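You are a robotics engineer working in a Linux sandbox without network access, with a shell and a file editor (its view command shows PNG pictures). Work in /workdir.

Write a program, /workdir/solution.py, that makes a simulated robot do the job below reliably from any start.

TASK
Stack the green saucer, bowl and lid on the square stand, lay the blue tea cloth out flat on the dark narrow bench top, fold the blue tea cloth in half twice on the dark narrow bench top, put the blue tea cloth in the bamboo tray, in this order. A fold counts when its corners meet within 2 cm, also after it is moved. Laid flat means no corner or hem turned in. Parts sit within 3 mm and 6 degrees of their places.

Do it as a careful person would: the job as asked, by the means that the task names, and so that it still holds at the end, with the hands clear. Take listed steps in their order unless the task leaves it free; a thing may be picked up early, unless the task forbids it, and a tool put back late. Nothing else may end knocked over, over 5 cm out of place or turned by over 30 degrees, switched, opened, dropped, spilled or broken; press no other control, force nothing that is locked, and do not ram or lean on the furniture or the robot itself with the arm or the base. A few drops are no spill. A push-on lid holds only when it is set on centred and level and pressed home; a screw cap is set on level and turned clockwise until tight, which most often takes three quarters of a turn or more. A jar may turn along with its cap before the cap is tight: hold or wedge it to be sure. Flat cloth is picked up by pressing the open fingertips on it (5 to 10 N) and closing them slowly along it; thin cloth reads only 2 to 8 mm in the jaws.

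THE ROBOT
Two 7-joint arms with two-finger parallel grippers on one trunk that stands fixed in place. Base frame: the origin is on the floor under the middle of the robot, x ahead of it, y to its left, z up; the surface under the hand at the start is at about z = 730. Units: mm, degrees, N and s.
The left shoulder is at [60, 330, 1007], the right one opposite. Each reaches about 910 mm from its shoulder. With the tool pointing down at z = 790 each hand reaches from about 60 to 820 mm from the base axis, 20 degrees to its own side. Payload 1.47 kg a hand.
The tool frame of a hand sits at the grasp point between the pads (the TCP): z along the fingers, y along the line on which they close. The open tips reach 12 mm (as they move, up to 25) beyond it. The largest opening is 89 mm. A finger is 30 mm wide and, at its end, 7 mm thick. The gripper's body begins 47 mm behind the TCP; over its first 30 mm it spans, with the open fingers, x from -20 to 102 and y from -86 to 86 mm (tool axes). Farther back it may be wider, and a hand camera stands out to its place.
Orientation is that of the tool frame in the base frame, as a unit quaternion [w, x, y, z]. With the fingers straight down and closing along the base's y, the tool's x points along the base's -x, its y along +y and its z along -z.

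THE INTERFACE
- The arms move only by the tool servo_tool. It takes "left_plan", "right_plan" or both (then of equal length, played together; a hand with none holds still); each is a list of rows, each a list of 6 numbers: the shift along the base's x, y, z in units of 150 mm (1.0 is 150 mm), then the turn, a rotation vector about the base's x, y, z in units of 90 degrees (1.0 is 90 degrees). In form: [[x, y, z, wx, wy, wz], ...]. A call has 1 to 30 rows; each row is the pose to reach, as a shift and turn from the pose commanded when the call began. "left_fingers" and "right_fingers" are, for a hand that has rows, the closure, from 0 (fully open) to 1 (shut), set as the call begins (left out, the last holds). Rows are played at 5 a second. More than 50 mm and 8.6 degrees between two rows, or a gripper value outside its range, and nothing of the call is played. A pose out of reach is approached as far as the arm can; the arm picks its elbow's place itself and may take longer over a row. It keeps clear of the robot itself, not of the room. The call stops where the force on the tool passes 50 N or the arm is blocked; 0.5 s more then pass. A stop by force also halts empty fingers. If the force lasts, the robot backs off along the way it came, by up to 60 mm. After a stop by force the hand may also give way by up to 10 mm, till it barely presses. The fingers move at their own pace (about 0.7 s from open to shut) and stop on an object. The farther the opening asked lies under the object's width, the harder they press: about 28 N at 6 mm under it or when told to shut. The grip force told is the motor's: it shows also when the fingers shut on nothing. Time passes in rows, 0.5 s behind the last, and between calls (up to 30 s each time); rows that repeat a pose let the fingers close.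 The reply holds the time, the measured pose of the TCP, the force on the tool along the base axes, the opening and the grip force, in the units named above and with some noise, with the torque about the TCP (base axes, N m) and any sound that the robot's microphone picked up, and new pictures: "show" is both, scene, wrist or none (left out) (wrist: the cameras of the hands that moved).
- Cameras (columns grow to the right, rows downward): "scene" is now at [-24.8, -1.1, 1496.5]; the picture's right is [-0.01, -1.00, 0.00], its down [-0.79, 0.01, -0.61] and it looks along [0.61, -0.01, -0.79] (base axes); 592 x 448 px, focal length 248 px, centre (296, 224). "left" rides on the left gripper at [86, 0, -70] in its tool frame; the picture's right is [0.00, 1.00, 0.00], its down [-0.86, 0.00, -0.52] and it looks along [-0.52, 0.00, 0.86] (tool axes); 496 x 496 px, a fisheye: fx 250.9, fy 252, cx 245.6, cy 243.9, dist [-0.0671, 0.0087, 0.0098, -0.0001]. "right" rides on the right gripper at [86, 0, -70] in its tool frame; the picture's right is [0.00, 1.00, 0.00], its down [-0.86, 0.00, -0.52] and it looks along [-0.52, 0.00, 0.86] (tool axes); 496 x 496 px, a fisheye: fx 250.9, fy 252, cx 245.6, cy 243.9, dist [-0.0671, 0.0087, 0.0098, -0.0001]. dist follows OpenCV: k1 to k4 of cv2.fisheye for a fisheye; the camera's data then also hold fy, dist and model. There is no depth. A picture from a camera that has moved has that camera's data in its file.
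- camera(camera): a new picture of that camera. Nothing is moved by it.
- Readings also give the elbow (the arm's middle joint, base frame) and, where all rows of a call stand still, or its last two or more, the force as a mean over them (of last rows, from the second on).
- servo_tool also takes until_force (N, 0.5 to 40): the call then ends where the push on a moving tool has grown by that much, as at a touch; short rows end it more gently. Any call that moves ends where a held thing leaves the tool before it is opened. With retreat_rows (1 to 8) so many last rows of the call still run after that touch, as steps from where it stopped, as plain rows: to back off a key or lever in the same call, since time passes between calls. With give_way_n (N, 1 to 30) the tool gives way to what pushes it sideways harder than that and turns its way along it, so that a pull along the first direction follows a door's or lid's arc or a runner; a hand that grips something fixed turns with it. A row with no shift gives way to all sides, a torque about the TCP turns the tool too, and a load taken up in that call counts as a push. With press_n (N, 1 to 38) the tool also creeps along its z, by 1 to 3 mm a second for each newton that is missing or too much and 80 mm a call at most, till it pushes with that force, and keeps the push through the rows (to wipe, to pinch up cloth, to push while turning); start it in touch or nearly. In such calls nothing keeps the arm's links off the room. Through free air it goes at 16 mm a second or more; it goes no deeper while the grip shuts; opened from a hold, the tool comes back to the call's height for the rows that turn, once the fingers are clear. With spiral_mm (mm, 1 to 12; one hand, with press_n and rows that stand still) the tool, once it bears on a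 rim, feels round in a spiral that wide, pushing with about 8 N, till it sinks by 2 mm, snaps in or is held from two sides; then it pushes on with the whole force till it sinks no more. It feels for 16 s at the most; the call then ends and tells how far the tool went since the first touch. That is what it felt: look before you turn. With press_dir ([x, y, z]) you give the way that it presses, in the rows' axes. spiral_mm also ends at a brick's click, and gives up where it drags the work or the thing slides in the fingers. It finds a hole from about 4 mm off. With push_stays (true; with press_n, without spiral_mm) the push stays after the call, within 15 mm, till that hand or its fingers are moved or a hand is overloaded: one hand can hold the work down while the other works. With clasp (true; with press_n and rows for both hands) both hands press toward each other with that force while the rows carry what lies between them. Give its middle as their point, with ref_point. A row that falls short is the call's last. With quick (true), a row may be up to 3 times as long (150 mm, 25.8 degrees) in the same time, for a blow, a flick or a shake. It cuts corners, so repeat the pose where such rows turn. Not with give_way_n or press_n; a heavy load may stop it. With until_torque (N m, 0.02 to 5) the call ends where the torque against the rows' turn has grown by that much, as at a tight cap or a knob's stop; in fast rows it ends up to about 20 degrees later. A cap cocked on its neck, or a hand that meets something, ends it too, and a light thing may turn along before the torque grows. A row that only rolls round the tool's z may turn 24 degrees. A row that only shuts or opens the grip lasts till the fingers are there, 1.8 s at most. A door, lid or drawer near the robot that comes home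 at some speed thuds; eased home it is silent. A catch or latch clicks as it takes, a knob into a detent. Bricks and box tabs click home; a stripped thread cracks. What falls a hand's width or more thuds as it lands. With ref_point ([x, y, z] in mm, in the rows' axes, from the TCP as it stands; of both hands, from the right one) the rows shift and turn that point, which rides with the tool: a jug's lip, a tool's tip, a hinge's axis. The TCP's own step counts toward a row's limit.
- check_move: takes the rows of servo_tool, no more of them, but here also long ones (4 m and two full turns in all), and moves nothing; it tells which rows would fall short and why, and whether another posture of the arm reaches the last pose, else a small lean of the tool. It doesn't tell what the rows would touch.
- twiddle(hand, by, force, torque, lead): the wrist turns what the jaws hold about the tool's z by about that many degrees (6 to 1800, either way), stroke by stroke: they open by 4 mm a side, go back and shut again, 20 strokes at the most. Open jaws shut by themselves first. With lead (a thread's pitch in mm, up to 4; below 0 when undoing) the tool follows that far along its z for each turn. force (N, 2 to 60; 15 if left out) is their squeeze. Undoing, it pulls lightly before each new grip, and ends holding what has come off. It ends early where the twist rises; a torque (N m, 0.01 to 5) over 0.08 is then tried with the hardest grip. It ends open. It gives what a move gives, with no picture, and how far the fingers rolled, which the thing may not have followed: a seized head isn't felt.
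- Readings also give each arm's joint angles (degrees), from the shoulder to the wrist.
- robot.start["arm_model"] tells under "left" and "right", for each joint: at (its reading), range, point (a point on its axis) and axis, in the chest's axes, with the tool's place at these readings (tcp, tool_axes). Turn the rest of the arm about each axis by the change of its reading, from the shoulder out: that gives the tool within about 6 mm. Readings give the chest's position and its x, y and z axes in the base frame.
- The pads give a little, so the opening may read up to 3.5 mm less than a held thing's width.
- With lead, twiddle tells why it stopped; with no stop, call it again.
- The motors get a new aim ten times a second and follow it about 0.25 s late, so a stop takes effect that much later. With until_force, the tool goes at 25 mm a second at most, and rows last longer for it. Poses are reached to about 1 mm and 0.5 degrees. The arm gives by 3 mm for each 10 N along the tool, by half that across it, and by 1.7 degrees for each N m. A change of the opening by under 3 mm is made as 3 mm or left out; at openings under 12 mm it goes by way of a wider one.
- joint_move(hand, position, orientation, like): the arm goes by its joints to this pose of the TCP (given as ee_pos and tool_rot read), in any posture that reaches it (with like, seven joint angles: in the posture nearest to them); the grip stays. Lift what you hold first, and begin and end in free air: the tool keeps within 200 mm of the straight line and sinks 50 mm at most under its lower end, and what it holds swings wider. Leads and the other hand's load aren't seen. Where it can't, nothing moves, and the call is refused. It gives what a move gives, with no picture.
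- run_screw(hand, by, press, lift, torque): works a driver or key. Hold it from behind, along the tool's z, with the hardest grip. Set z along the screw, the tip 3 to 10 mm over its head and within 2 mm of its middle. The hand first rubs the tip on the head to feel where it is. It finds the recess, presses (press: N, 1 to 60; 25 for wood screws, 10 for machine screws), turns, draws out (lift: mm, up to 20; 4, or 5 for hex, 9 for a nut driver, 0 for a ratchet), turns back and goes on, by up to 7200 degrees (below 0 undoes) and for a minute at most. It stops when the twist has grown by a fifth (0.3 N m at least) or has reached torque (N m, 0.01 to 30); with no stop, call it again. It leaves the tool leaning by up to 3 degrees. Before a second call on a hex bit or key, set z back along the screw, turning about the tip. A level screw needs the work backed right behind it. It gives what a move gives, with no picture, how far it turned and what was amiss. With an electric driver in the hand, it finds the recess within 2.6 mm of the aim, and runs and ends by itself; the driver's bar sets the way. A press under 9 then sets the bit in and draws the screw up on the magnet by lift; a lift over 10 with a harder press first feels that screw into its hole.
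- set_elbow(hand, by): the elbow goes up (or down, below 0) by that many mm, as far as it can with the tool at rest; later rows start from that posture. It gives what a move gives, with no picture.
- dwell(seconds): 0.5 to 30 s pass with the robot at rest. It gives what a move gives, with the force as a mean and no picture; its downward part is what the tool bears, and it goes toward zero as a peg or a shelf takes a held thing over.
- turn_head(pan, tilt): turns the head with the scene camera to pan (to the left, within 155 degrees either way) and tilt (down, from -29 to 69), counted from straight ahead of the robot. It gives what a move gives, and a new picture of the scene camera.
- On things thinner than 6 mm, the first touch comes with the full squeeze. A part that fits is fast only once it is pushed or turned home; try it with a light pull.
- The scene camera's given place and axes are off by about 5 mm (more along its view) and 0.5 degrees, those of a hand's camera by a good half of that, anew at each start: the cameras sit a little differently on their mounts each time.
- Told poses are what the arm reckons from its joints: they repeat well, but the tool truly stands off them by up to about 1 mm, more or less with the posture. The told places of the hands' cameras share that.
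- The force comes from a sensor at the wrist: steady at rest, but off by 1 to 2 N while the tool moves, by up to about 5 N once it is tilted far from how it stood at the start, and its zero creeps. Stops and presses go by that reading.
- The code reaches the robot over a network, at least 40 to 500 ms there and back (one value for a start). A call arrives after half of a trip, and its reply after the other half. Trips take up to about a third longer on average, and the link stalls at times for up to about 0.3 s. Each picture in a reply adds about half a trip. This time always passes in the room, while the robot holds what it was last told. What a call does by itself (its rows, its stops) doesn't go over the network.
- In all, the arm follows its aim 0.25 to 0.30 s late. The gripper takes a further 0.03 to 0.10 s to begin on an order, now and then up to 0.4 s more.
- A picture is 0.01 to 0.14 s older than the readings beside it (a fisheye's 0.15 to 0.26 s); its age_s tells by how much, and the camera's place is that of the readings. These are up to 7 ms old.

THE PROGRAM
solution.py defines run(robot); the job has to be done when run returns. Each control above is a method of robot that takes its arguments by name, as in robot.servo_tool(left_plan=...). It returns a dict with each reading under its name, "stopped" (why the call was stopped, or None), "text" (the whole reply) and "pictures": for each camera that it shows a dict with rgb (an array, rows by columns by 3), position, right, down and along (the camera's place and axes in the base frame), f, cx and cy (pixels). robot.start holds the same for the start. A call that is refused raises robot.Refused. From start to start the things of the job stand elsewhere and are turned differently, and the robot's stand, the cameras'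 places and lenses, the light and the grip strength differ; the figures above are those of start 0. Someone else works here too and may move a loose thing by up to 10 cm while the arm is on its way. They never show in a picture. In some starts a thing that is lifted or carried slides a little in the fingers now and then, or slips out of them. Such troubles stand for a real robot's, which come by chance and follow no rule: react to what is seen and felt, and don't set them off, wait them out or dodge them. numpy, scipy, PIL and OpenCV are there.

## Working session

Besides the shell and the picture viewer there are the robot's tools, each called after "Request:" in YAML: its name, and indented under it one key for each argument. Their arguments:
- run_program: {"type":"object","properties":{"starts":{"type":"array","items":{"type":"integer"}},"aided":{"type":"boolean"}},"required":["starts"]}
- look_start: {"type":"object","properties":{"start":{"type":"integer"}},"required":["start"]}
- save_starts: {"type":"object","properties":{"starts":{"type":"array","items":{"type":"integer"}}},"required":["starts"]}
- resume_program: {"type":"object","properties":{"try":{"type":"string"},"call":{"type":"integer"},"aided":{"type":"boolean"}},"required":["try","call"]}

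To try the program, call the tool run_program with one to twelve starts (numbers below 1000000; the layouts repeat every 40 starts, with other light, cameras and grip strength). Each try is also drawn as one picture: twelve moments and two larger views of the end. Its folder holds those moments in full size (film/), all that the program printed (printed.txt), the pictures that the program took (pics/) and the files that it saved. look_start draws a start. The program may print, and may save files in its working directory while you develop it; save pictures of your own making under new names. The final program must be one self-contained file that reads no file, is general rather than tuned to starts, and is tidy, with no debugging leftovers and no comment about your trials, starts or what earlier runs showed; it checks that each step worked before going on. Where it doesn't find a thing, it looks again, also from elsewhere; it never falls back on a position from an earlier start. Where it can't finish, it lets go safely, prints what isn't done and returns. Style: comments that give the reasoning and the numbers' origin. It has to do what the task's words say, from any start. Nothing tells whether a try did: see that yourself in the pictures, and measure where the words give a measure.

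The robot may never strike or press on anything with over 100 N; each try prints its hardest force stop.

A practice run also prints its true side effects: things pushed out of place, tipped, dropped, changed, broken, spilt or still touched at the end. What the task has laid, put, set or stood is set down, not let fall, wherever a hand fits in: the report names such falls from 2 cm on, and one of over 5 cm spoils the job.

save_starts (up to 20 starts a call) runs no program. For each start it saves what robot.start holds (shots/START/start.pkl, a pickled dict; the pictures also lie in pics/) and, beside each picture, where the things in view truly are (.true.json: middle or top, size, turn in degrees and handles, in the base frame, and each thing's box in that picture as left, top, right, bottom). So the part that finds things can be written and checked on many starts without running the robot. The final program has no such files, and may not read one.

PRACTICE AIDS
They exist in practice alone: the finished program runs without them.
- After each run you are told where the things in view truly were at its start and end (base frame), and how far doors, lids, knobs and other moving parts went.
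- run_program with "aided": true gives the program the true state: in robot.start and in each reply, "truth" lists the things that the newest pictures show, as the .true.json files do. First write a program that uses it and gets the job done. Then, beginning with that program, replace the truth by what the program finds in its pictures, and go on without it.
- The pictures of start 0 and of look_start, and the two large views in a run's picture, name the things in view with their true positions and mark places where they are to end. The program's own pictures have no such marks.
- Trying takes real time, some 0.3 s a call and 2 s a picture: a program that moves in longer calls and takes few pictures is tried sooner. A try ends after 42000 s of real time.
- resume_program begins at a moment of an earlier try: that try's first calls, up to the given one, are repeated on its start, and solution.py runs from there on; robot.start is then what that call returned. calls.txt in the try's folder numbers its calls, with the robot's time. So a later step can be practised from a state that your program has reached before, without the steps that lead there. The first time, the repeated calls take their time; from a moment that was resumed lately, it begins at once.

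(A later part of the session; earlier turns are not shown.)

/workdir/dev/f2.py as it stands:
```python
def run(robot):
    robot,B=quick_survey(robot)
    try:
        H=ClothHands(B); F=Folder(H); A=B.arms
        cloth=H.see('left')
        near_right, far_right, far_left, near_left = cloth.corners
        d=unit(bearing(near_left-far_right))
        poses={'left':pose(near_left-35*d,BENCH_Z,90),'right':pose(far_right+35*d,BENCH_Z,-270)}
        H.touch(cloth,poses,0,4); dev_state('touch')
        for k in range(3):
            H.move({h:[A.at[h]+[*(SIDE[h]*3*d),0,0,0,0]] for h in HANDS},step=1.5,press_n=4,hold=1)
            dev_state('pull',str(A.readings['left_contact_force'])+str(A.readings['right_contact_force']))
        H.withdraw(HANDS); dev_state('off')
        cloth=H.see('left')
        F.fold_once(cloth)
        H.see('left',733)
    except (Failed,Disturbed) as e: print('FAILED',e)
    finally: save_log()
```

Request:
run_program:
  starts: [81,83,94,40,6,13,15,16,18,19,20,22]
  aided: true

```text
start 81: the program ran to its end; ended at 543 s after 309 calls; force stops 0; side effects: none; picture: runs/081_start81/film.png
truly, at the start (base frame, mm): square brewing stand middle [482.0, 231.0, 737.0], turned -56.0 degrees; green saucer middle [543.0, 388.0, 739.0], turned 115.0 degrees; brewing bowl middle [338.0, 314.0, 753.0], turned 161.0 degrees; brewing bowl lid middle [320.0, 195.0, 743.0], turned -113.0 degrees; blue tea cloth middle [406.0, 15.0, 746.0], its own corners [[394.0, -30.0, 731.0], [380.0, 67.0, 732.0], [483.0, 100.0, 731.0], [424.0, -120.0, 731.0]], 35% lying open; dark narrow bench top top [424.0, -265.0, 730.0], turned -90.0 degrees; cloth tray top [400.0, -255.0, 735.0], turned -90.0 degrees; bamboo tray middle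 [400.0, -255.0, 739.0], turned -90.0 degrees; upper lantern storey middle [310.0, -455.0, 750.0], turned -90.0 degrees; large lantern roof middle [435.0, -500.0, 753.0], turned -90.0 degrees; finished pagoda lantern middle [578.0, -530.0, 869.0], turned -90.0 degrees
truly, at the end (base frame, mm): square brewing stand middle [482.0, 231.0, 737.0], turned -56.0 degrees; green saucer middle [482.0, 231.0, 748.0], turned 89.0 degrees; brewing bowl middle [483.0, 232.0, 767.0], turned 161.0 degrees; brewing bowl lid middle [483.0, 232.0, 797.0], turned -113.0 degrees; blue tea cloth middle [402.0, -251.0, 738.0], its own corners [[468.0, -184.0, 740.0], [464.0, -184.0, 740.0], [467.0, -183.0, 736.0], [458.0, -184.0, 744.0]], 25% lying open; dark narrow bench top top [424.0, -265.0, 730.0], turned -90.0 degrees; cloth tray top [400.0, -255.0, 735.0], turned -90.0 degrees; upper lantern storey middle [310.0, -455.0, 750.0], turned -90.0 degrees; large lantern roof middle [435.0, -500.0, 753.0], turned -90.0 degrees; finished pagoda lantern middle [578.0, -530.0, 869.0], turned -90.0 degrees; bamboo tray middle [400.0, -255.0, 739.0], turned -90.0 degrees; lantern floor middle [310.0, -555.0, 745.0], turned -90.0 degrees; lotus bud middle [327.0, 713.0, 796.0], turned -90.0 degrees; lantern plinth middle [440.0, -680.0, 748.0], turned -90.0 degrees; frog finial middle [300.0, -670.0, 746.0], turned -90.0 degrees; small pink petal middle [258.0, 731.0, 769.0], turned 0.0 degrees
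The job is done.

start 83: the program ran to its end; ended at 580 s after 306 calls; force stops 0; side effects: none; picture: runs/081_start83/film.png
truly, at the start (base frame, mm): square brewing stand middle [500.0, 214.0, 737.0], turned 87.0 degrees; green saucer middle [555.0, 359.0, 739.0], turned -66.0 degrees; brewing bowl middle [322.0, 198.0, 753.0], turned 87.0 degrees; brewing bowl lid middle [343.0, 411.0, 743.0], turned 29.0 degrees; blue tea cloth middle [510.0, 43.0, 748.0], its own corners [[496.0, -15.0, 731.0], [488.0, 99.0, 731.0], [565.0, 134.0, 731.0], [536.0, -85.0, 731.0]], 32% lying open; dark narrow bench top top [424.0, -265.0, 730.0], turned -90.0 degrees; cloth tray top [400.0, -255.0, 735.0], turned -90.0 degrees; bamboo tray middle [400.0, -255.0, 739.0], turned -90.0 degrees
truly, at the end (base frame, mm): square brewing stand middle [500.0, 214.0, 737.0], turned 87.0 degrees; green saucer middle [499.0, 213.0, 748.0], turned -12.0 degrees; brewing bowl middle [499.0, 213.0, 767.0], turned 87.0 degrees; brewing bowl lid middle [499.0, 213.0, 797.0], turned 29.0 degrees; blue tea cloth middle [400.0, -252.0, 739.0], its own corners [[468.0, -185.0, 737.0], [461.0, -187.0, 737.0], [465.0, -187.0, 736.0], [464.0, -184.0, 738.0]], 26% lying open; dark narrow bench top top [424.0, -265.0, 730.0], turned -90.0 degrees; cloth tray top [400.0, -255.0, 735.0], turned -90.0 degrees; upper lantern storey middle [310.0, -455.0, 750.0], turned -90.0 degrees; large lantern roof middle [435.0, -500.0, 753.0], turned -90.0 degrees; finished pagoda lantern middle [578.0, -530.0, 869.0], turned -90.0 degrees; bamboo tray middle [400.0, -255.0, 739.0], turned -90.0 degrees; lantern floor middle [310.0, -555.0, 745.0], turned -90.0 degrees; lotus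 bud middle [327.0, 713.0, 796.0], turned -90.0 degrees; lantern plinth middle [440.0, -680.0, 748.0], turned -90.0 degrees; frog finial middle [300.0, -670.0, 746.0], turned -90.0 degrees; small pink petal middle [258.0, 731.0, 769.0], turned 0.0 degrees
The job is done.

start 94: the program ran to its end; ended at 560 s after 287 calls; force stops 0; side effects: none; picture: runs/081_start94/film.png
truly, at the start (base frame, mm): square brewing stand middle [450.0, 235.0, 737.0], turned 70.0 degrees; green saucer middle [540.0, 384.0, 739.0], turned -53.0 degrees; brewing bowl middle [341.0, 385.0, 753.0], turned 80.0 degrees; brewing bowl lid middle [280.0, 249.0, 743.0], turned 8.0 degrees; blue tea cloth middle [492.0, 17.0, 746.0], its own corners [[465.0, -48.0, 731.0], [453.0, 80.0, 732.0], [569.0, 110.0, 737.0], [497.0, -109.0, 731.0]], 34% lying open; dark narrow bench top top [424.0, -265.0, 730.0], turned -90.0 degrees; cloth tray top [400.0, -255.0, 735.0], turned -90.0 degrees; bamboo tray middle [400.0, -255.0, 739.0], turned -90.0 degrees
truly, at the end (base frame, mm): square brewing stand middle [450.0, 235.0, 737.0], turned 70.0 degrees; green saucer middle [451.0, 235.0, 748.0], turned -13.0 degrees; brewing bowl middle [450.0, 235.0, 767.0], turned 80.0 degrees; brewing bowl lid middle [450.0, 236.0, 797.0], turned 8.0 degrees; blue tea cloth middle [398.0, -251.0, 740.0], its own corners [[464.0, -186.0, 736.0], [408.0, -186.0, 736.0], [465.0, -184.0, 737.0], [469.0, -186.0, 737.0]], 26% lying open; dark narrow bench top top [424.0, -265.0, 730.0], turned -90.0 degrees; cloth tray top [400.0, -255.0, 735.0], turned -90.0 degrees; upper lantern storey middle [310.0, -455.0, 750.0], turned -90.0 degrees; large lantern roof middle [435.0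, -500.0, 753.0], turned -90.0 degrees; finished pagoda lantern middle [578.0, -530.0, 869.0], turned -90.0 degrees; bamboo tray middle [400.0, -255.0, 739.0], turned -90.0 degrees; lantern floor middle [310.0, -555.0, 745.0], turned -90.0 degrees; lotus bud middle [327.0, 713.0, 796.0], turned -90.0 degrees; lantern plinth middle [440.0, -680.0, 748.0], turned -90.0 degrees; frog finial middle [300.0, -670.0, 746.0], turned -90.0 degrees; small pink petal middle [258.0, 731.0, 769.0], turned 0.0 degrees
The job is done.

start 40: the program ran to its end; ended at 593 s after 292 calls; force stops 0; side effects: none; picture: runs/081_start40/film.png
truly, at the start (base frame, mm): square brewing stand middle [685.0, 291.0, 737.0], turned -162.0 degrees; green saucer middle [679.0, 449.0, 739.0], turned 128.0 degrees; brewing bowl middle [479.0, 407.0, 753.0], turned 20.0 degrees; brewing bowl lid middle [516.0, 249.0, 743.0], turned 66.0 degrees; blue tea cloth middle [691.0, 56.0, 746.0], its own corners [[672.0, 8.0, 731.0], [674.0, 114.0, 731.0], [755.0, 147.0, 731.0], [699.0, -77.0, 731.0]], 33% lying open; dark narrow bench top top [624.0, -265.0, 730.0], turned -90.0 degrees; cloth tray top [600.0, -255.0, 735.0], turned -90.0 degrees; bamboo tray middle [600.0, -255.0, 739.0], turned -90.0 degrees; upper lantern storey middle [510.0, -455.0, 750.0], turned -90.0 degrees
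truly, at the end (base frame, mm): square brewing stand middle [685.0, 291.0, 737.0], turned -162.0 degrees; green saucer middle [685.0, 290.0, 748.0], turned 127.0 degrees; brewing bowl middle [685.0, 290.0, 767.0], turned 20.0 degrees; brewing bowl lid middle [685.0, 290.0, 797.0], turned 66.0 degrees; blue tea cloth middle [599.0, -255.0, 738.0], its own corners [[662.0, -190.0, 741.0], [663.0, -189.0, 738.0], [661.0, -189.0, 736.0], [660.0, -185.0, 736.0]], 27% lying open; dark narrow bench top top [624.0, -265.0, 730.0], turned -90.0 degrees; cloth tray top [600.0, -255.0, 735.0], turned -90.0 degrees; upper lantern storey middle [510.0, -455.0, 750.0], turned -90.0 degrees; lantern floor middle [510.0, -555.0, 745.0], turned -90.0 degrees; bamboo tray middle [600.0, -255.0, 739.0], turned -90.0 degrees; large lantern roof middle [635.0, -500.0, 753.0], turned -90.0 degrees; small pink petal middle [388.0, 697.0, 769.0], turned 0.0 degrees; lotus bud middle [527.0, 712.0, 796.0], turned -90.0 degrees; frog finial middle [500.0, -670.0, 746.0], turned -90.0 degrees; small pink petal middle [458.0, 731.0, 769.0], turned 0.0 degrees; finished pagoda lantern middle [777.0, -530.0, 869.0], turned -90.0 degrees
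The job is done.

start 6: the program ran to its end; ended at 721 s after 342 calls; force stops 0; side effects: none; picture: runs/081_start6/film.png
truly, at the start (base frame, mm): square brewing stand middle [621.0, 270.0, 737.0], turned 74.0 degrees; green saucer middle [609.0, 428.0, 739.0], turned 171.0 degrees; brewing bowl middle [466.0, 370.0, 753.0], turned -72.0 degrees; brewing bowl lid middle [477.0, 158.0, 743.0], turned -143.0 degrees; blue tea cloth middle [649.0, 62.0, 751.0], its own corners [[614.0, 22.0, 731.0], [609.0, 139.0, 731.0], [636.0, 106.0, 773.0], [679.0, -36.0, 731.0]], 25% lying open; dark narrow bench top top [624.0, -265.0, 730.0], turned -90.0 degrees; cloth tray top [600.0, -255.0, 735.0], turned -90.0 degrees; bamboo tray middle [600.0, -255.0, 739.0], turned -90.0 degrees
truly, at the end (base frame, mm): square brewing stand middle [621.0, 270.0, 737.0], turned 74.0 degrees; green saucer middle [620.0, 270.0, 748.0], turned 167.0 degrees; brewing bowl middle [619.0, 270.0, 767.0], turned -72.0 degrees; brewing bowl lid middle [619.0, 271.0, 797.0], turned -143.0 degrees; blue tea cloth middle [597.0, -256.0, 738.0], its own corners [[658.0, -189.0, 736.0], [655.0, -189.0, 743.0], [663.0, -190.0, 745.0], [660.0, -188.0, 744.0]], 27% lying open; dark narrow bench top top [624.0, -265.0, 730.0], turned -90.0 degrees; cloth tray top [600.0, -255.0, 735.0], turned -90.0 degrees; upper lantern storey middle [510.0, -455.0, 750.0], turned -90.0 degrees; lantern floor middle [510.0, -555.0, 745.0], turned -90.0 degrees; bamboo tray middle [600.0, -255.0, 739.0], turned -90.0 degrees; large lantern roof middle [635.0, -500.0, 753.0], turned -90.0 degrees; small pink petal middle [388.0, 697.0, 769.0], turned 0.0 degrees; lotus bud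 middle [527.0, 712.0, 796.0], turned -90.0 degrees; frog finial middle [500.0, -670.0, 746.0], turned -90.0 degrees; small pink petal middle [458.0, 731.0, 769.0], turned 0.0 degrees; finished pagoda lantern middle [777.0, -530.0, 869.0], turned -90.0 degrees
Spreading the cloth: the fingers are empty; looking again.
The job is done.

start 13: the program ran to its end; ended at 551 s after 248 calls; force stops 0; side effects: none; picture: runs/081_start13/film.png
truly, at the start (base frame, mm): square brewing stand middle [632.0, 311.0, 737.0], turned -100.0 degrees; green saucer middle [603.0, 483.0, 739.0], turned 120.0 degrees; brewing bowl middle [442.0, 470.0, 753.0], turned -38.0 degrees; brewing bowl lid middle [484.0, 253.0, 743.0], turned 69.0 degrees; blue tea cloth middle [723.0, 99.0, 748.0], its own corners [[703.0, 48.0, 736.0], [690.0, 166.0, 732.0], [806.0, 178.0, 731.0], [748.0, -8.0, 731.0]], 31% lying open; dark narrow bench top top [624.0, -165.0, 730.0], turned -90.0 degrees; cloth tray top [600.0, -155.0, 735.0], turned -90.0 degrees; bamboo tray middle [600.0, -155.0, 739.0], turned -90.0 degrees; upper lantern storey middle [510.0, -355.0, 750.0], turned -90.0 degrees; lotus bud middle [527.0, 813.0, 796.0], turned -90.0 degrees
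truly, at the end (base frame, mm): square brewing stand middle [632.0, 311.0, 737.0], turned -100.0 degrees; green saucer middle [632.0, 311.0, 748.0], turned 120.0 degrees; brewing bowl middle [632.0, 311.0, 767.0], turned -38.0 degrees; brewing bowl lid middle [632.0, 311.0, 797.0], turned 69.0 degrees; blue tea cloth middle [599.0, -161.0, 738.0], its own corners [[666.0, -93.0, 738.0], [660.0, -95.0, 737.0], [664.0, -93.0, 736.0], [658.0, -93.0, 740.0]], 27% lying open; dark narrow bench top top [624.0, -165.0, 730.0], turned -90.0 degrees; cloth tray top [600.0, -155.0, 735.0], turned -90.0 degrees; upper lantern storey middle [510.0, -355.0, 750.0], turned -90.0 degrees; lantern floor middle [510.0, -455.0, 745.0], turned -90.0 degrees; frog finial middle [500.0, -570.0, 746.0], turned -90.0 degrees; large lantern roof middle [635.0, -400.0, 753.0], turned -90.0 degrees; bamboo tray middle [600.0, -155.0, 739.0], turned -90.0 degrees; lantern plinth middle [640.0, -580.0, 748.0], turned -90.0 degrees; finished pagoda lantern middle [778.0, -430.0, 869.0], turned -90.0 degrees; red candle middle [510.0, -690.0, 742.0], turned -90.0 degrees
The job is done.

start 15: the program ran to its end; ended at 752 s after 310 calls; force stops 0; side effects: none; picture: runs/081_start15/film.png
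truly, at the start (base frame, mm): square brewing stand middle [668.0, 264.0, 737.0], turned 115.0 degrees; green saucer middle [585.0, 410.0, 739.0], turned 95.0 degrees; brewing bowl middle [477.0, 384.0, 753.0], turned -146.0 degrees; brewing bowl lid middle [521.0, 192.0, 743.0], turned -59.0 degrees; blue tea cloth middle [637.0, 70.0, 746.0], its own corners [[643.0, 26.0, 731.0], [615.0, 132.0, 731.0], [674.0, 167.0, 731.0], [681.0, -59.0, 731.0]], 32% lying open; dark narrow bench top top [624.0, -265.0, 730.0], turned -90.0 degrees; cloth tray top [600.0, -255.0, 735.0], turned -90.0 degrees; bamboo tray middle [600.0, -255.0, 739.0], turned -90.0 degrees; upper lantern storey middle [510.0, -455.0, 750.0], turned -90.0 degrees; large lantern roof middle [635.0, -500.0, 753.0], turned -90.0 degrees; lantern floor middle [510.0, -555.0, 745.0], turned -90.0 degrees
truly, at the end (base frame, mm): square brewing stand middle [668.0, 267.0, 737.0], turned 115.0 degrees; green saucer middle [668.0, 269.0, 748.0], turned 33.0 degrees; brewing bowl middle [668.0, 268.0, 767.0], turned -140.0 degrees; brewing bowl lid middle [669.0, 267.0, 797.0], turned -59.0 degrees; blue tea cloth middle [601.0, -258.0, 738.0], its own corners [[668.0, -189.0, 742.0], [664.0, -195.0, 737.0], [666.0, -198.0, 736.0], [661.0, -189.0, 741.0]], 26% lying open; dark narrow bench top top [624.0, -265.0, 730.0], turned -90.0 degrees; cloth tray top [600.0, -255.0, 735.0], turned -90.0 degrees; upper lantern storey middle [510.0, -455.0, 750.0], turned -90.0 degrees; lantern floor middle [510.0, -555.0, 745.0], turned -90.0 degrees; bamboo tray middle [600.0, -255.0, 739.0], turned -90.0 degrees; large lantern roof middle [635.0, -500.0, 753.0], turned -90.0 degrees; small pink petal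 middle [388.0, 697.0, 769.0], turned 0.0 degrees; lotus bud middle [527.0, 712.0, 796.0], turned -90.0 degrees; frog finial middle [500.0, -670.0, 746.0], turned -90.0 degrees; small pink petal middle [458.0, 731.0, 769.0], turned 0.0 degrees; finished pagoda lantern middle [777.0, -530.0, 869.0], turned -90.0 degrees
The job is done.

start 16: the program ran to its end; ended at 900 s after 430 calls; force stops 0; side effects: none; picture: runs/081_start16/film.png
truly, at the start (base frame, mm): square brewing stand middle [609.0, 273.0, 737.0], turned -177.0 degrees; green saucer middle [660.0, 442.0, 739.0], turned 154.0 degrees; brewing bowl middle [453.0, 468.0, 753.0], turned -109.0 degrees; brewing bowl lid middle [383.0, 367.0, 743.0], turned -16.0 degrees; blue tea cloth middle [561.0, 37.0, 747.0], its own corners [[567.0, -11.0, 731.0], [539.0, 88.0, 730.0], [646.0, 116.0, 731.0], [591.0, -78.0, 731.0]], 31% lying open; dark narrow bench top top [524.0, -215.0, 730.0], turned -90.0 degrees; cloth tray top [500.0, -205.0, 735.0], turned -90.0 degrees; bamboo tray middle [500.0, -205.0, 739.0], turned -90.0 degrees; upper lantern storey middle [410.0, -405.0, 750.0], turned -90.0 degrees; large lantern roof middle [535.0, -450.0, 753.0], turned -90.0 degrees
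truly, at the end (base frame, mm): square brewing stand middle [609.0, 273.0, 737.0], turned -177.0 degrees; green saucer middle [609.0, 274.0, 748.0], turned 120.0 degrees; brewing bowl middle [610.0, 274.0, 767.0], turned -112.0 degrees; brewing bowl lid middle [610.0, 273.0, 797.0], turned -15.0 degrees; blue tea cloth middle [500.0, -205.0, 738.0], its own corners [[566.0, -138.0, 736.0], [554.0, -137.0, 740.0], [562.0, -140.0, 740.0], [565.0, -138.0, 737.0]], 27% lying open; dark narrow bench top top [524.0, -215.0, 730.0], turned -90.0 degrees; cloth tray top [500.0, -205.0, 735.0], turned -90.0 degrees; upper lantern storey middle [410.0, -405.0, 750.0], turned -90.0 degrees; lantern floor middle [410.0, -505.0, 745.0], turned -90.0 degrees; large lantern roof middle [535.0, -450.0, 753.0], turned -90.0 degrees; bamboo tray middle [500.0, -205.0, 739.0], turned -90.0 degrees; finished pagoda lantern middle [678.0, -480.0, 869.0], turned -90.0 degrees; frog finial middle [400.0, -620.0, 746.0], turned -90.0 degrees; lantern plinth middle [540.0, -630.0, 748.0], turned -90.0 degrees; lotus bud middle [427.0, 763.0, 796.0], turned -90.0 degrees; red candle middle [410.0, -740.0, 742.0], turned -90.0 degrees
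Spreading the cloth: stopped in row 4 (right hand): the held thing left the tool; the commanded pose is now the measured one; looking again.
The job is done.

start 18: the program ran to its end; ended at 495 s after 260 calls; force stops 0; side effects: none; picture: runs/081_start18/film.png
truly, at the start (base frame, mm): square brewing stand middle [717.0, 272.0, 737.0], turned 72.0 degrees; green saucer middle [683.0, 423.0, 739.0], turned -141.0 degrees; brewing bowl middle [520.0, 422.0, 753.0], turned 111.0 degrees; brewing bowl lid middle [483.0, 314.0, 743.0], turned 177.0 degrees; blue tea cloth middle [661.0, 57.0, 746.0], its own corners [[624.0, 13.0, 731.0], [641.0, 123.0, 731.0], [756.0, 125.0, 731.0], [667.0, -68.0, 731.0]], 32% lying open; dark narrow bench top top [624.0, -215.0, 730.0], turned -90.0 degrees; cloth tray top [600.0, -205.0, 735.0], turned -90.0 degrees; bamboo tray middle [600.0, -205.0, 739.0], turned -90.0 degrees; upper lantern storey middle [510.0, -405.0, 750.0], turned -90.0 degrees
truly, at the end (base frame, mm): square brewing stand middle [717.0, 272.0, 737.0], turned 72.0 degrees; green saucer middle [717.0, 271.0, 748.0], turned -142.0 degrees; brewing bowl middle [717.0, 271.0, 767.0], turned 111.0 degrees; brewing bowl lid middle [717.0, 272.0, 797.0], turned 174.0 degrees; blue tea cloth middle [601.0, -207.0, 738.0], its own corners [[670.0, -140.0, 737.0], [659.0, -143.0, 737.0], [669.0, -142.0, 736.0], [661.0, -139.0, 739.0]], 26% lying open; dark narrow bench top top [624.0, -215.0, 730.0], turned -90.0 degrees; cloth tray top [600.0, -205.0, 735.0], turned -90.0 degrees; upper lantern storey middle [510.0, -405.0, 750.0], turned -90.0 degrees; lantern floor middle [510.0, -505.0, 745.0], turned -90.0 degrees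; large lantern roof middle [635.0, -450.0, 753.0], turned -90.0 degrees; frog finial middle [500.0, -620.0, 746.0], turned -90.0 degrees; bamboo tray middle [600.0, -205.0, 739.0], turned -90.0 degrees; finished pagoda lantern middle [777.0, -480.0, 869.0], turned -90.0 degrees; lantern plinth middle [639.0, -630.0, 748.0], turned -90.0 degrees; small pink petal middle [388.0, 747.0, 769.0], turned 0.0 degrees; lotus bud middle [527.0, 762.0, 796.0], turned -90.0 degrees
The job is done.

start 19: the program ran to its end; ended at 561 s after 272 calls; force stops 0; side effects: none; picture: runs/081_start19/film.png
truly, at the start (base frame, mm): square brewing stand middle [527.0, 270.0, 737.0], turned 154.0 degrees; green saucer middle [593.0, 427.0, 739.0], turned -41.0 degrees; brewing bowl middle [472.0, 437.0, 753.0], turned -167.0 degrees; brewing bowl lid middle [387.0, 337.0, 743.0], turned -55.0 degrees; blue tea cloth middle [616.0, 57.0, 747.0], its own corners [[601.0, 7.0, 731.0], [590.0, 117.0, 731.0], [721.0, 119.0, 731.0], [605.0, -67.0, 731.0]], 33% lying open; dark narrow bench top top [574.0, -215.0, 730.0], turned -90.0 degrees; cloth tray top [550.0, -205.0, 735.0], turned -90.0 degrees; bamboo tray middle [550.0, -205.0, 739.0], turned -90.0 degrees; upper lantern storey middle [460.0, -405.0, 750.0], turned -90.0 degrees
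truly, at the end (base frame, mm): square brewing stand middle [527.0, 270.0, 737.0], turned 154.0 degrees; green saucer middle [527.0, 269.0, 748.0], turned -85.0 degrees; brewing bowl middle [527.0, 270.0, 767.0], turned -167.0 degrees; brewing bowl lid middle [528.0, 270.0, 797.0], turned -55.0 degrees; blue tea cloth middle [551.0, -204.0, 738.0], its own corners [[619.0, -140.0, 738.0], [614.0, -142.0, 737.0], [618.0, -140.0, 736.0], [612.0, -138.0, 738.0]], 27% lying open; dark narrow bench top top [574.0, -215.0, 730.0], turned -90.0 degrees; cloth tray top [550.0, -205.0, 735.0], turned -90.0 degrees; upper lantern storey middle [460.0, -405.0, 750.0], turned -90.0 degrees; lantern floor middle [460.0, -505.0, 745.0], turned -90.0 degrees; large lantern roof middle [585.0, -450.0, 753.0], turned -90.0 degrees; bamboo tray middle [550.0, -205.0, 739.0], turned -90.0 degrees; frog finial middle [450.0, -620.0, 746.0], turned -90.0 degrees; finished pagoda lantern middle [728.0, -480.0, 869.0], turned -90.0 degrees; lantern plinth middle [590.0, -630.0, 748.0], turned -90.0 degrees; lotus bud middle [477.0, 763.0, 796.0], turned -90.0 degrees; small pink petal middle [338.0, 747.0, 769.0], turned 0.0 degrees
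The job is done.

start 20: the program ran to its end; ended at 510 s after 256 calls; force stops 0; side effects: none; picture: runs/081_start20/film.png
truly, at the start (base frame, mm): square brewing stand middle [619.0, 231.0, 737.0], turned 30.0 degrees; green saucer middle [667.0, 395.0, 739.0], turned -108.0 degrees; brewing bowl middle [515.0, 417.0, 753.0], turned 65.0 degrees; brewing bowl lid middle [465.0, 155.0, 743.0], turned 62.0 degrees; blue tea cloth middle [548.0, 33.0, 747.0], its own corners [[547.0, -13.0, 731.0], [526.0, 88.0, 731.0], [595.0, 132.0, 731.0], [592.0, -97.0, 731.0]], 34% lying open; dark narrow bench top top [574.0, -265.0, 730.0], turned -90.0 degrees; cloth tray top [550.0, -255.0, 735.0], turned -90.0 degrees; bamboo tray middle [550.0, -255.0, 739.0], turned -90.0 degrees; upper lantern storey middle [460.0, -455.0, 750.0], turned -90.0 degrees
truly, at the end (base frame, mm): square brewing stand middle [619.0, 231.0, 737.0], turned 30.0 degrees; green saucer middle [618.0, 231.0, 748.0], turned -108.0 degrees; brewing bowl middle [619.0, 231.0, 767.0], turned 64.0 degrees; brewing bowl lid middle [619.0, 232.0, 797.0], turned 57.0 degrees; blue tea cloth middle [551.0, -257.0, 738.0], its own corners [[619.0, -191.0, 737.0], [612.0, -192.0, 736.0], [618.0, -193.0, 736.0], [613.0, -189.0, 739.0]], 26% lying open; dark narrow bench top top [574.0, -265.0, 730.0], turned -90.0 degrees; cloth tray top [550.0, -255.0, 735.0], turned -90.0 degrees; upper lantern storey middle [460.0, -455.0, 750.0], turned -90.0 degrees; lantern floor middle [460.0, -555.0, 745.0], turned -90.0 degrees; bamboo tray middle [550.0, -255.0, 739.0], turned -90.0 degrees; large lantern roof middle [585.0, -500.0, 753.0], turned -90.0 degrees; lotus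 bud middle [477.0, 712.0, 796.0], turned -90.0 degrees; frog finial middle [450.0, -670.0, 746.0], turned -90.0 degrees; finished pagoda lantern middle [727.0, -530.0, 869.0], turned -90.0 degrees; small pink petal middle [338.0, 697.0, 769.0], turned 0.0 degrees; small pink petal middle [408.0, 731.0, 769.0], turned 0.0 degrees
The job is done.

start 22: the program ran to its end; ended at 579 s after 277 calls; force stops 0; side effects: none; picture: runs/081_start22/film.png
truly, at the start (base frame, mm): square brewing stand middle [596.0, 267.0, 737.0], turned 0.0 degrees; green saucer middle [550.0, 438.0, 739.0], turned 115.0 degrees; brewing bowl middle [390.0, 368.0, 753.0], turned -15.0 degrees; brewing bowl lid middle [392.0, 137.0, 743.0], turned -140.0 degrees; blue tea cloth middle [548.0, 68.0, 747.0], its own corners [[555.0, 22.0, 731.0], [527.0, 125.0, 730.0], [627.0, 146.0, 731.0], [572.0, -47.0, 731.0]], 30% lying open; dark narrow bench top top [524.0, -215.0, 730.0], turned -90.0 degrees; cloth tray top [500.0, -205.0, 735.0], turned -90.0 degrees; bamboo tray middle [500.0, -205.0, 739.0], turned -90.0 degrees; upper lantern storey middle [410.0, -405.0, 750.0], turned -90.0 degrees; large lantern roof middle [535.0, -450.0, 753.0], turned -90.0 degrees
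truly, at the end (base frame, mm): square brewing stand middle [596.0, 267.0, 737.0], turned 0.0 degrees; green saucer middle [595.0, 266.0, 748.0], turned 115.0 degrees; brewing bowl middle [595.0, 267.0, 767.0], turned -15.0 degrees; brewing bowl lid middle [595.0, 267.0, 797.0], turned -141.0 degrees; blue tea cloth middle [501.0, -207.0, 738.0], its own corners [[570.0, -142.0, 737.0], [566.0, -142.0, 736.0], [563.0, -146.0, 750.0], [567.0, -148.0, 749.0]], 26% lying open; dark narrow bench top top [524.0, -215.0, 730.0], turned -90.0 degrees; cloth tray top [500.0, -205.0, 735.0], turned -90.0 degrees; upper lantern storey middle [410.0, -405.0, 750.0], turned -90.0 degrees; lantern floor middle [410.0, -505.0, 745.0], turned -90.0 degrees; large lantern roof middle [535.0, -450.0, 753.0], turned -90.0 degrees; bamboo tray middle [500.0, -205.0, 739.0], turned -90.0 degrees; finished pagoda lantern middle [677.0, -480.0, 869.0], turned -90.0 degrees; frog finial middle [400.0, -620.0, 746.0], turned -90.0 degrees; lantern plinth middle [539.0, -630.0, 748.0], turned -90.0 degrees; lotus bud middle [427.0, 762.0, 796.0], turned -90.0 degrees; red candle middle [410.0, -740.0, 742.0], turned -90.0 degrees
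The job is done.
```

```bash
cd /workdir; python3 sm.py 081; python3 f2.py 081 | cut -c1-260; grep -h ' up[0-9]' runs/081_start{81,83,94}/dev.txt | sed 's/.*lean/lean/'
```

```text
081:6 #73 e398 w355 .25 fetch .31 pull .53 LAY <the fingers are empty> .56 fetch .56 pull .73 pull .80 LAY .98 LAY .99 1. ear 1. 1. h16 P2/18 P1/18 g5.2 S9 S10 S10 g6.8 S10 END#342  1.0/0 2.0/0 2.2/0 real 1190 | The job is done.
081:13 #71 e400 w302 .31 fetch .36 pull .51 LAY .99 .98 h6 P3/4 P3/4 P3/4 g5.1 S10 S10 S10 g3.5 S8 END#248  0.0/0 0.0/0 0.0/0 real 885 | The job is done.
081:15 #74 e400 w348 .32 fetch .33 pull .38 LAY .87 LAY .89 LAY .97 1. 1. h6 P1/4 P1/4 P2/3 g6.7 S9 S10 S10 g2.6 S11 END#310  2.0/0 1.0/0 1.0/0 real 1314 | The job is done.
081:16 #98 e299 w320 .31 fetch .33 pull .47 LAY .92 LAY <stopped in row 4 (right h> .36 pull .38 LAY .75 LAY .93 .94 .94 LAY .90 fetch .95 .97 .99 h9 P2/4 P2/4 P2/5 g1.9 S11 S10 S10 g7.9 S12 END#430  1.0/0 1.4/0 1.0/0 real 1655 | The job is done.
081:18 #71 e399 w305 .32 fetch .34 pull .58 LAY .92 .94 fetch .97 .98 h5 P4/8 P2/9 g2.0 S15 S14 S15 g2.4 S11 END#260  1.0/0 1.0/0 0.0/0 real 749 | The job is done.
081:19 #75 e350 w300 .33 fetch .37 pull .54 LAY .96 fetch .94 .97 .99 h4 P2/3 P2/3 P2/2 g5.6 S8 S9 S8 g2.4 S7 END#272  1.0/0 0.0/0 1.0/0 real 846 | The job is done.
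081:20 #71 e347 w309 .34 fetch .36 pull .44 LAY .96 .97 .98 h15 P2/13 P1/13 P1/13 g5.6 S11 S11 S11 g2.4 S7 END#256  1.0/0 0.0/0 1.0/0 real 784 | The job is done.
081:22 #73 e298 w318 .30 fetch .32 pull .41 LAY .89 LAY .98 .98 h5 P5/9 P5/9 P5/10 g2.0 S21 S15 S15 g2.3 S15 END#277  1.4/0 1.0/0 1.0/0 real 971 | The job is done.
081:40 #80 e400 w373 .33 fetch .33 pull .41 LAY .85 LAY .93 .95 .99 h5 P1/3 P1/4 P2/5 g6.5 S12 S11 S12 g8.4 S7 END#292  1.0/0 1.0/0 1.0/0 real 1034 | The job is done.
081:81 #80 e196 w308 .35 fetch .36 pull .52 LAY .91 .90 fetch .94 .97 .99 h9 P2/8 P1/7 P1/8 NOWAY g2.1 S13 S10 S11 NOWAY g2.3 S12 END#309  0.0/0 1.4/0 1.4/0 real 857 | The job is done.
081:83 #71 e200 w310 .32 fetch .36 pull .49 LAY .96 .96 .99 .99 1. h13 P2/12 P3/12 P2/12 NOWAY g2.0 S10 S11 S11 NOWAY g2.4 S7 END#306  1.4/0 1.4/0 1.4/0 real 910 | The job is done.
081:94 #71 e199 w318 .34 fetch .35 pull .48 LAY .93 LAY .97 h6 P1/2 P1/2 P2/2 NOWAY g1.9 S14 S15 S14 NOWAY g2.6 S61 END#287  1.0/0 0.0/0 1.0/0 real 946 | The job is done.
6 e398 2.2/0 !empty lays3 up15 len272 end 639.2 lean [-7.7 1.5]
      +3,-4 z8(9) -4,-4 z8(10) -3,-4 z8(10) up1:-3,-4 z8(10) shu:-4,-4 z9(10) pin:-4,-3 z8(9) han:+16,-2 z2(31) in:+0,-2 z9(10) +0,-1 z9(10)
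13 e400 0.0/0 lays1 up15 len274 end 639.2 lean [-2.1 5.9]
      +6,-2 z4(10) -2,-6 z4(10) -2,-6 z4(10) up2:-2,-6 z4(10) shu:-2,-6 z5(10) pin:+0,-4 z4(9) han:+12,-1 z5(24) in:+0,+1 z4(8) +0,+1 z4(8)
15 e400 1.0/0 lays3 up15 len275 end 639.6 lean [-8. 1.4]
      +6,+2 z5(9) +1,-7 z5(10) +2,-6 z5(10) up1:+2,-6 z5(10) shu:+2,-6 z5(9) pin:+2,-6 z5(9) han:+12,-3 z5(15) in:-0,+8 z6(11) -0,+8 z6(11)
16 e299 1.0/0 !one lays5 up13 len271 end 542.0 lean [-10. 0.3]
      -6,+0 z4(11) +0,+5 z4(10) -1,+6 z4(10) up1:-0,+6 z4(11) shu:-1,+6 z4(10) pin:-0,+6 z4(10) han:+12,+2 z4(15) in:-7,+0 z4(11) -8,-0 z4(12)
18 e399 0.0/0 lays1 up15 len269 end 638.6 lean [-5.9 2.9]
      +8,+0 z3(15) +0,-6 z3(14) +0,-8 z3(15) up1:+0,-8 z3(15) shu:+0,-6 z3(14) pin:+0,-7 z3(14) han:+10,-6 z4(22) in:+2,+2 z3(11) +2,+3 z3(11)
19 e350 1.0/0 lays1 up14 len276 end 590.5 lean [-10. 0.4]
      +6,-1 z2(8) -1,-6 z2(9) -1,-6 z2(8) up1:-1,-6 z2(8) shu:-0,-6 z2(8) pin:-0,-5 z2(8) han:+10,-4 z3(17) in:-0,+2 z2(7) -0,+2 z2(7)
20 e347 1.0/0 lays1 up14 len274 end 589.8 lean [-10. 0.4]
      +6,+2 z2(11) +1,-6 z2(11) +2,-6 z2(11) up1:+2,-6 z2(11) shu:+2,-5 z3(10) pin:+1,-4 z3(10) han:+10,-3 z4(21) in:+1,+3 z3(7) +1,+2 z3(7)
22 e298 1.0/0 lays2 up15 len271 end 539.6 lean [-10. -0.5]
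      -3,-6 z20(21) -4,+2 z14(15) -4,+2 z14(15) up1:-4,+2 z14(15) shu:-5,+2 z14(16) pin:-5,+2 z14(16) han:+32,-5 z11(37) in:-4,-5 z14(15) -3,-5 z14(15)
40 e400 1.0/0 lays2 up16 len272 end 638.8 lean [-7.1 2. ]
      +6,-4 z9(12) -4,-6 z9(11) -4,-6 z9(12) up1:-4,-6 z9(12) shu:-4,-6 z9(12) pin:-4,-6 z8(11) han:+12,-6 z9(26) in:+2,-2 z5(6) +2,-2 z5(7)
81 e196 1.4/0 lays1 up10 len272 end 449.3 lean [-10. 0.3]
      -1,+2 z10(13) +2,+0 z8(10) +2,+2 z8(11) up1:+2,+2 z8(11) shu:+2,+2 z8(11) pin:+2,+1 z7(9) han:+22,-2 z4(30) in:-2,-0 z8(12) -2,-0 z8(12)
83 e200 1.4/0 lays1 up10 len270 end 449.6 lean [-10. 0.3]
      +8,+2 z2(10) +2,-9 z2(11) +3,-8 z2(11) up1:+3,-8 z2(11) shu:+2,-8 z2(11) pin:+2,-8 z2(11) han:+8,-2 z7(16) in:+3,+2 z2(7) +3,+2 z2(7)
94 e199 1.0/0 lays2 up11 len270 end 449.5 lean [-10. 0.4]
      +12,+0 z1(14) -0,-12 z1(15) +0,-12 z1(14) up1:+1,-12 z1(14) shu:+1,-12 z2(14) pin:+0,-12 z2(14) han:+13,-16 z2(34) in:+31,+0 z1(61) +31,+1 z1(61)
lean 21 clear 3.5
lean 21 clear 3.5
lean 21 clear 3.5
lean 21 clear 3.5
lean 21 clear 3.5
lean 21 clear 3.5
```

```bash
cd /workdir && sed -n '/heights/,$p' runs/081_start94/dev.txt | cut -c1-190
```

```text
   heights [1. 4. 6. 2.]
 #168 pinched gap 1.9 1.9 | 244,145,1 485,137,2 484,-136,1 237,-133,1 top15 op0.89 L 241 273 247 278 D 370 367 
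 #169 up      gap 1.9 1.9 | 338,138,48 343,132,48 346,-140,46 341,-138,47 top184 op0.10 PAIRS 5 8 
 #171 drawn   gap 1.9 1.9 | 249,138,1 250,135,1 248,-140,1 249,-140,2 top24 op0.48 PAIRS 1 3 
 #177 see     gap 26.9 26.9 | 249,137,1 250,135,1 248,-140,1 248,-140,2 top12 op0.50 PAIRS 1 2 | d 142 140 w 284 277 dent 5.9
   over 95.8 yaw 0.5
 #186 see     gap 26.9 70.1 | 470,45,1 468,44,1 195,71,1 196,71,2 top10 op0.50 PAIRS 1 2 | d 276 263 w 140 139 dent 4.9
   over 14.0 yaw -5.7
 #194 see     gap 26.9 70.1 | 468,54,1 466,54,1 192,65,1 194,65,2 top9 op0.51 PAIRS 2 2 | d 272 267 w 140 140 dent 4.7
   over 13.1 yaw -2.1
   no way down
   [205] right hand out of reach, approached as far as the arm can: row 11 (row 11: the arm would meet the robot's body; short by 5.0 mm and 2.0 degrees)
 #207 up11    gap 26.9 86.1 | 468,54,1 466,54,1 196,64,14 197,63,15 top23 op0.49 PAIRS 2 2 lean 21 clear 3.5
 #213 shut    gap 26.9 1.9 | 468,54,1 466,54,1 201,63,20 202,61,21 top27 op0.48 PAIRS 2 2 
 #214 pinched gap 26.9 1.9 | 468,54,1 466,54,1 202,64,30 203,62,31 top36 op0.48 PAIRS 2 2 
 #215 over    gap 26.9 1.9 | 470,54,2 466,54,1 467,54,27 470,53,25 top30 op0.24 SPREAD 26.0 moved end 449.5 lean [-10.    0.4]
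 #220 see     gap 26.9 40.0 | 469,55,1 466,54,1 479,55,2 480,54,2 top15 op0.26 SPREAD 14.0 | d 145 147 w 145 141 dent 4.1
   over -137.4 yaw -3.9
 #231 see     gap 26.9 69.4 | 321,-75,1 320,-71,1 321,-84,2 319,-86,2 top15 op0.26 SPREAD 15.1 | d 139 123 w 146 146 dent 3.4
   out of tray 236
   over 10.8 yaw -6.0
 #243 see     gap 26.9 69.4 | 326,-68,1 324,-65,1 326,-77,2 325,-79,2 top15 op0.27 SPREAD 14.1 | d 131 128 w 147 145 dent 2.9
   out of tray 231
   over 12.2 yaw 0.3
   no way down
 #259 up11    gap 26.9 85.8 | 327,-68,1 326,-65,1 328,-77,2 327,-79,2 top26 op0.25 SPREAD 14.1 lean 21 clear 3.5
 #265 shut    gap 26.9 2.6 | 326,-67,1 325,-64,1 327,-76,3 326,-78,2 top31 op0.24 SPREAD 14.1 
 #266 pinched gap 26.9 2.6 | 325,-67,1 323,-64,1 325,-76,3 324,-78,2 top40 op0.23 SPREAD 14.1 
 #267 hang    gap 26.9 2.6 | 281,-58,38 265,-37,36 288,-60,38 284,-66,38 top182 op0.08 SPREAD 34.7 
 #269 in      gap 26.9 2.6 | 464,-186,6 408,-186,6 465,-185,7 469,-186,7 top34 op0.25 SPREAD 61.0 
 #274 see     gap 26.9 23.7 | 464,-186,6 408,-186,6 465,-184,7 469,-186,7 top29 op0.26 SPREAD 61.0 | d 144 142 w 144 134 dent 3.8
   out of tray -15
   check [-0.4  0.8 54. ] 0.76
 #287 END     gap 40.0 39.7 | 464,-186,6 408,-186,6 465,-184,7 469,-186,7 top29 op0.26 SPREAD 61.0 stack 1.0/0 0.0/0 1.0/0 real 946
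```

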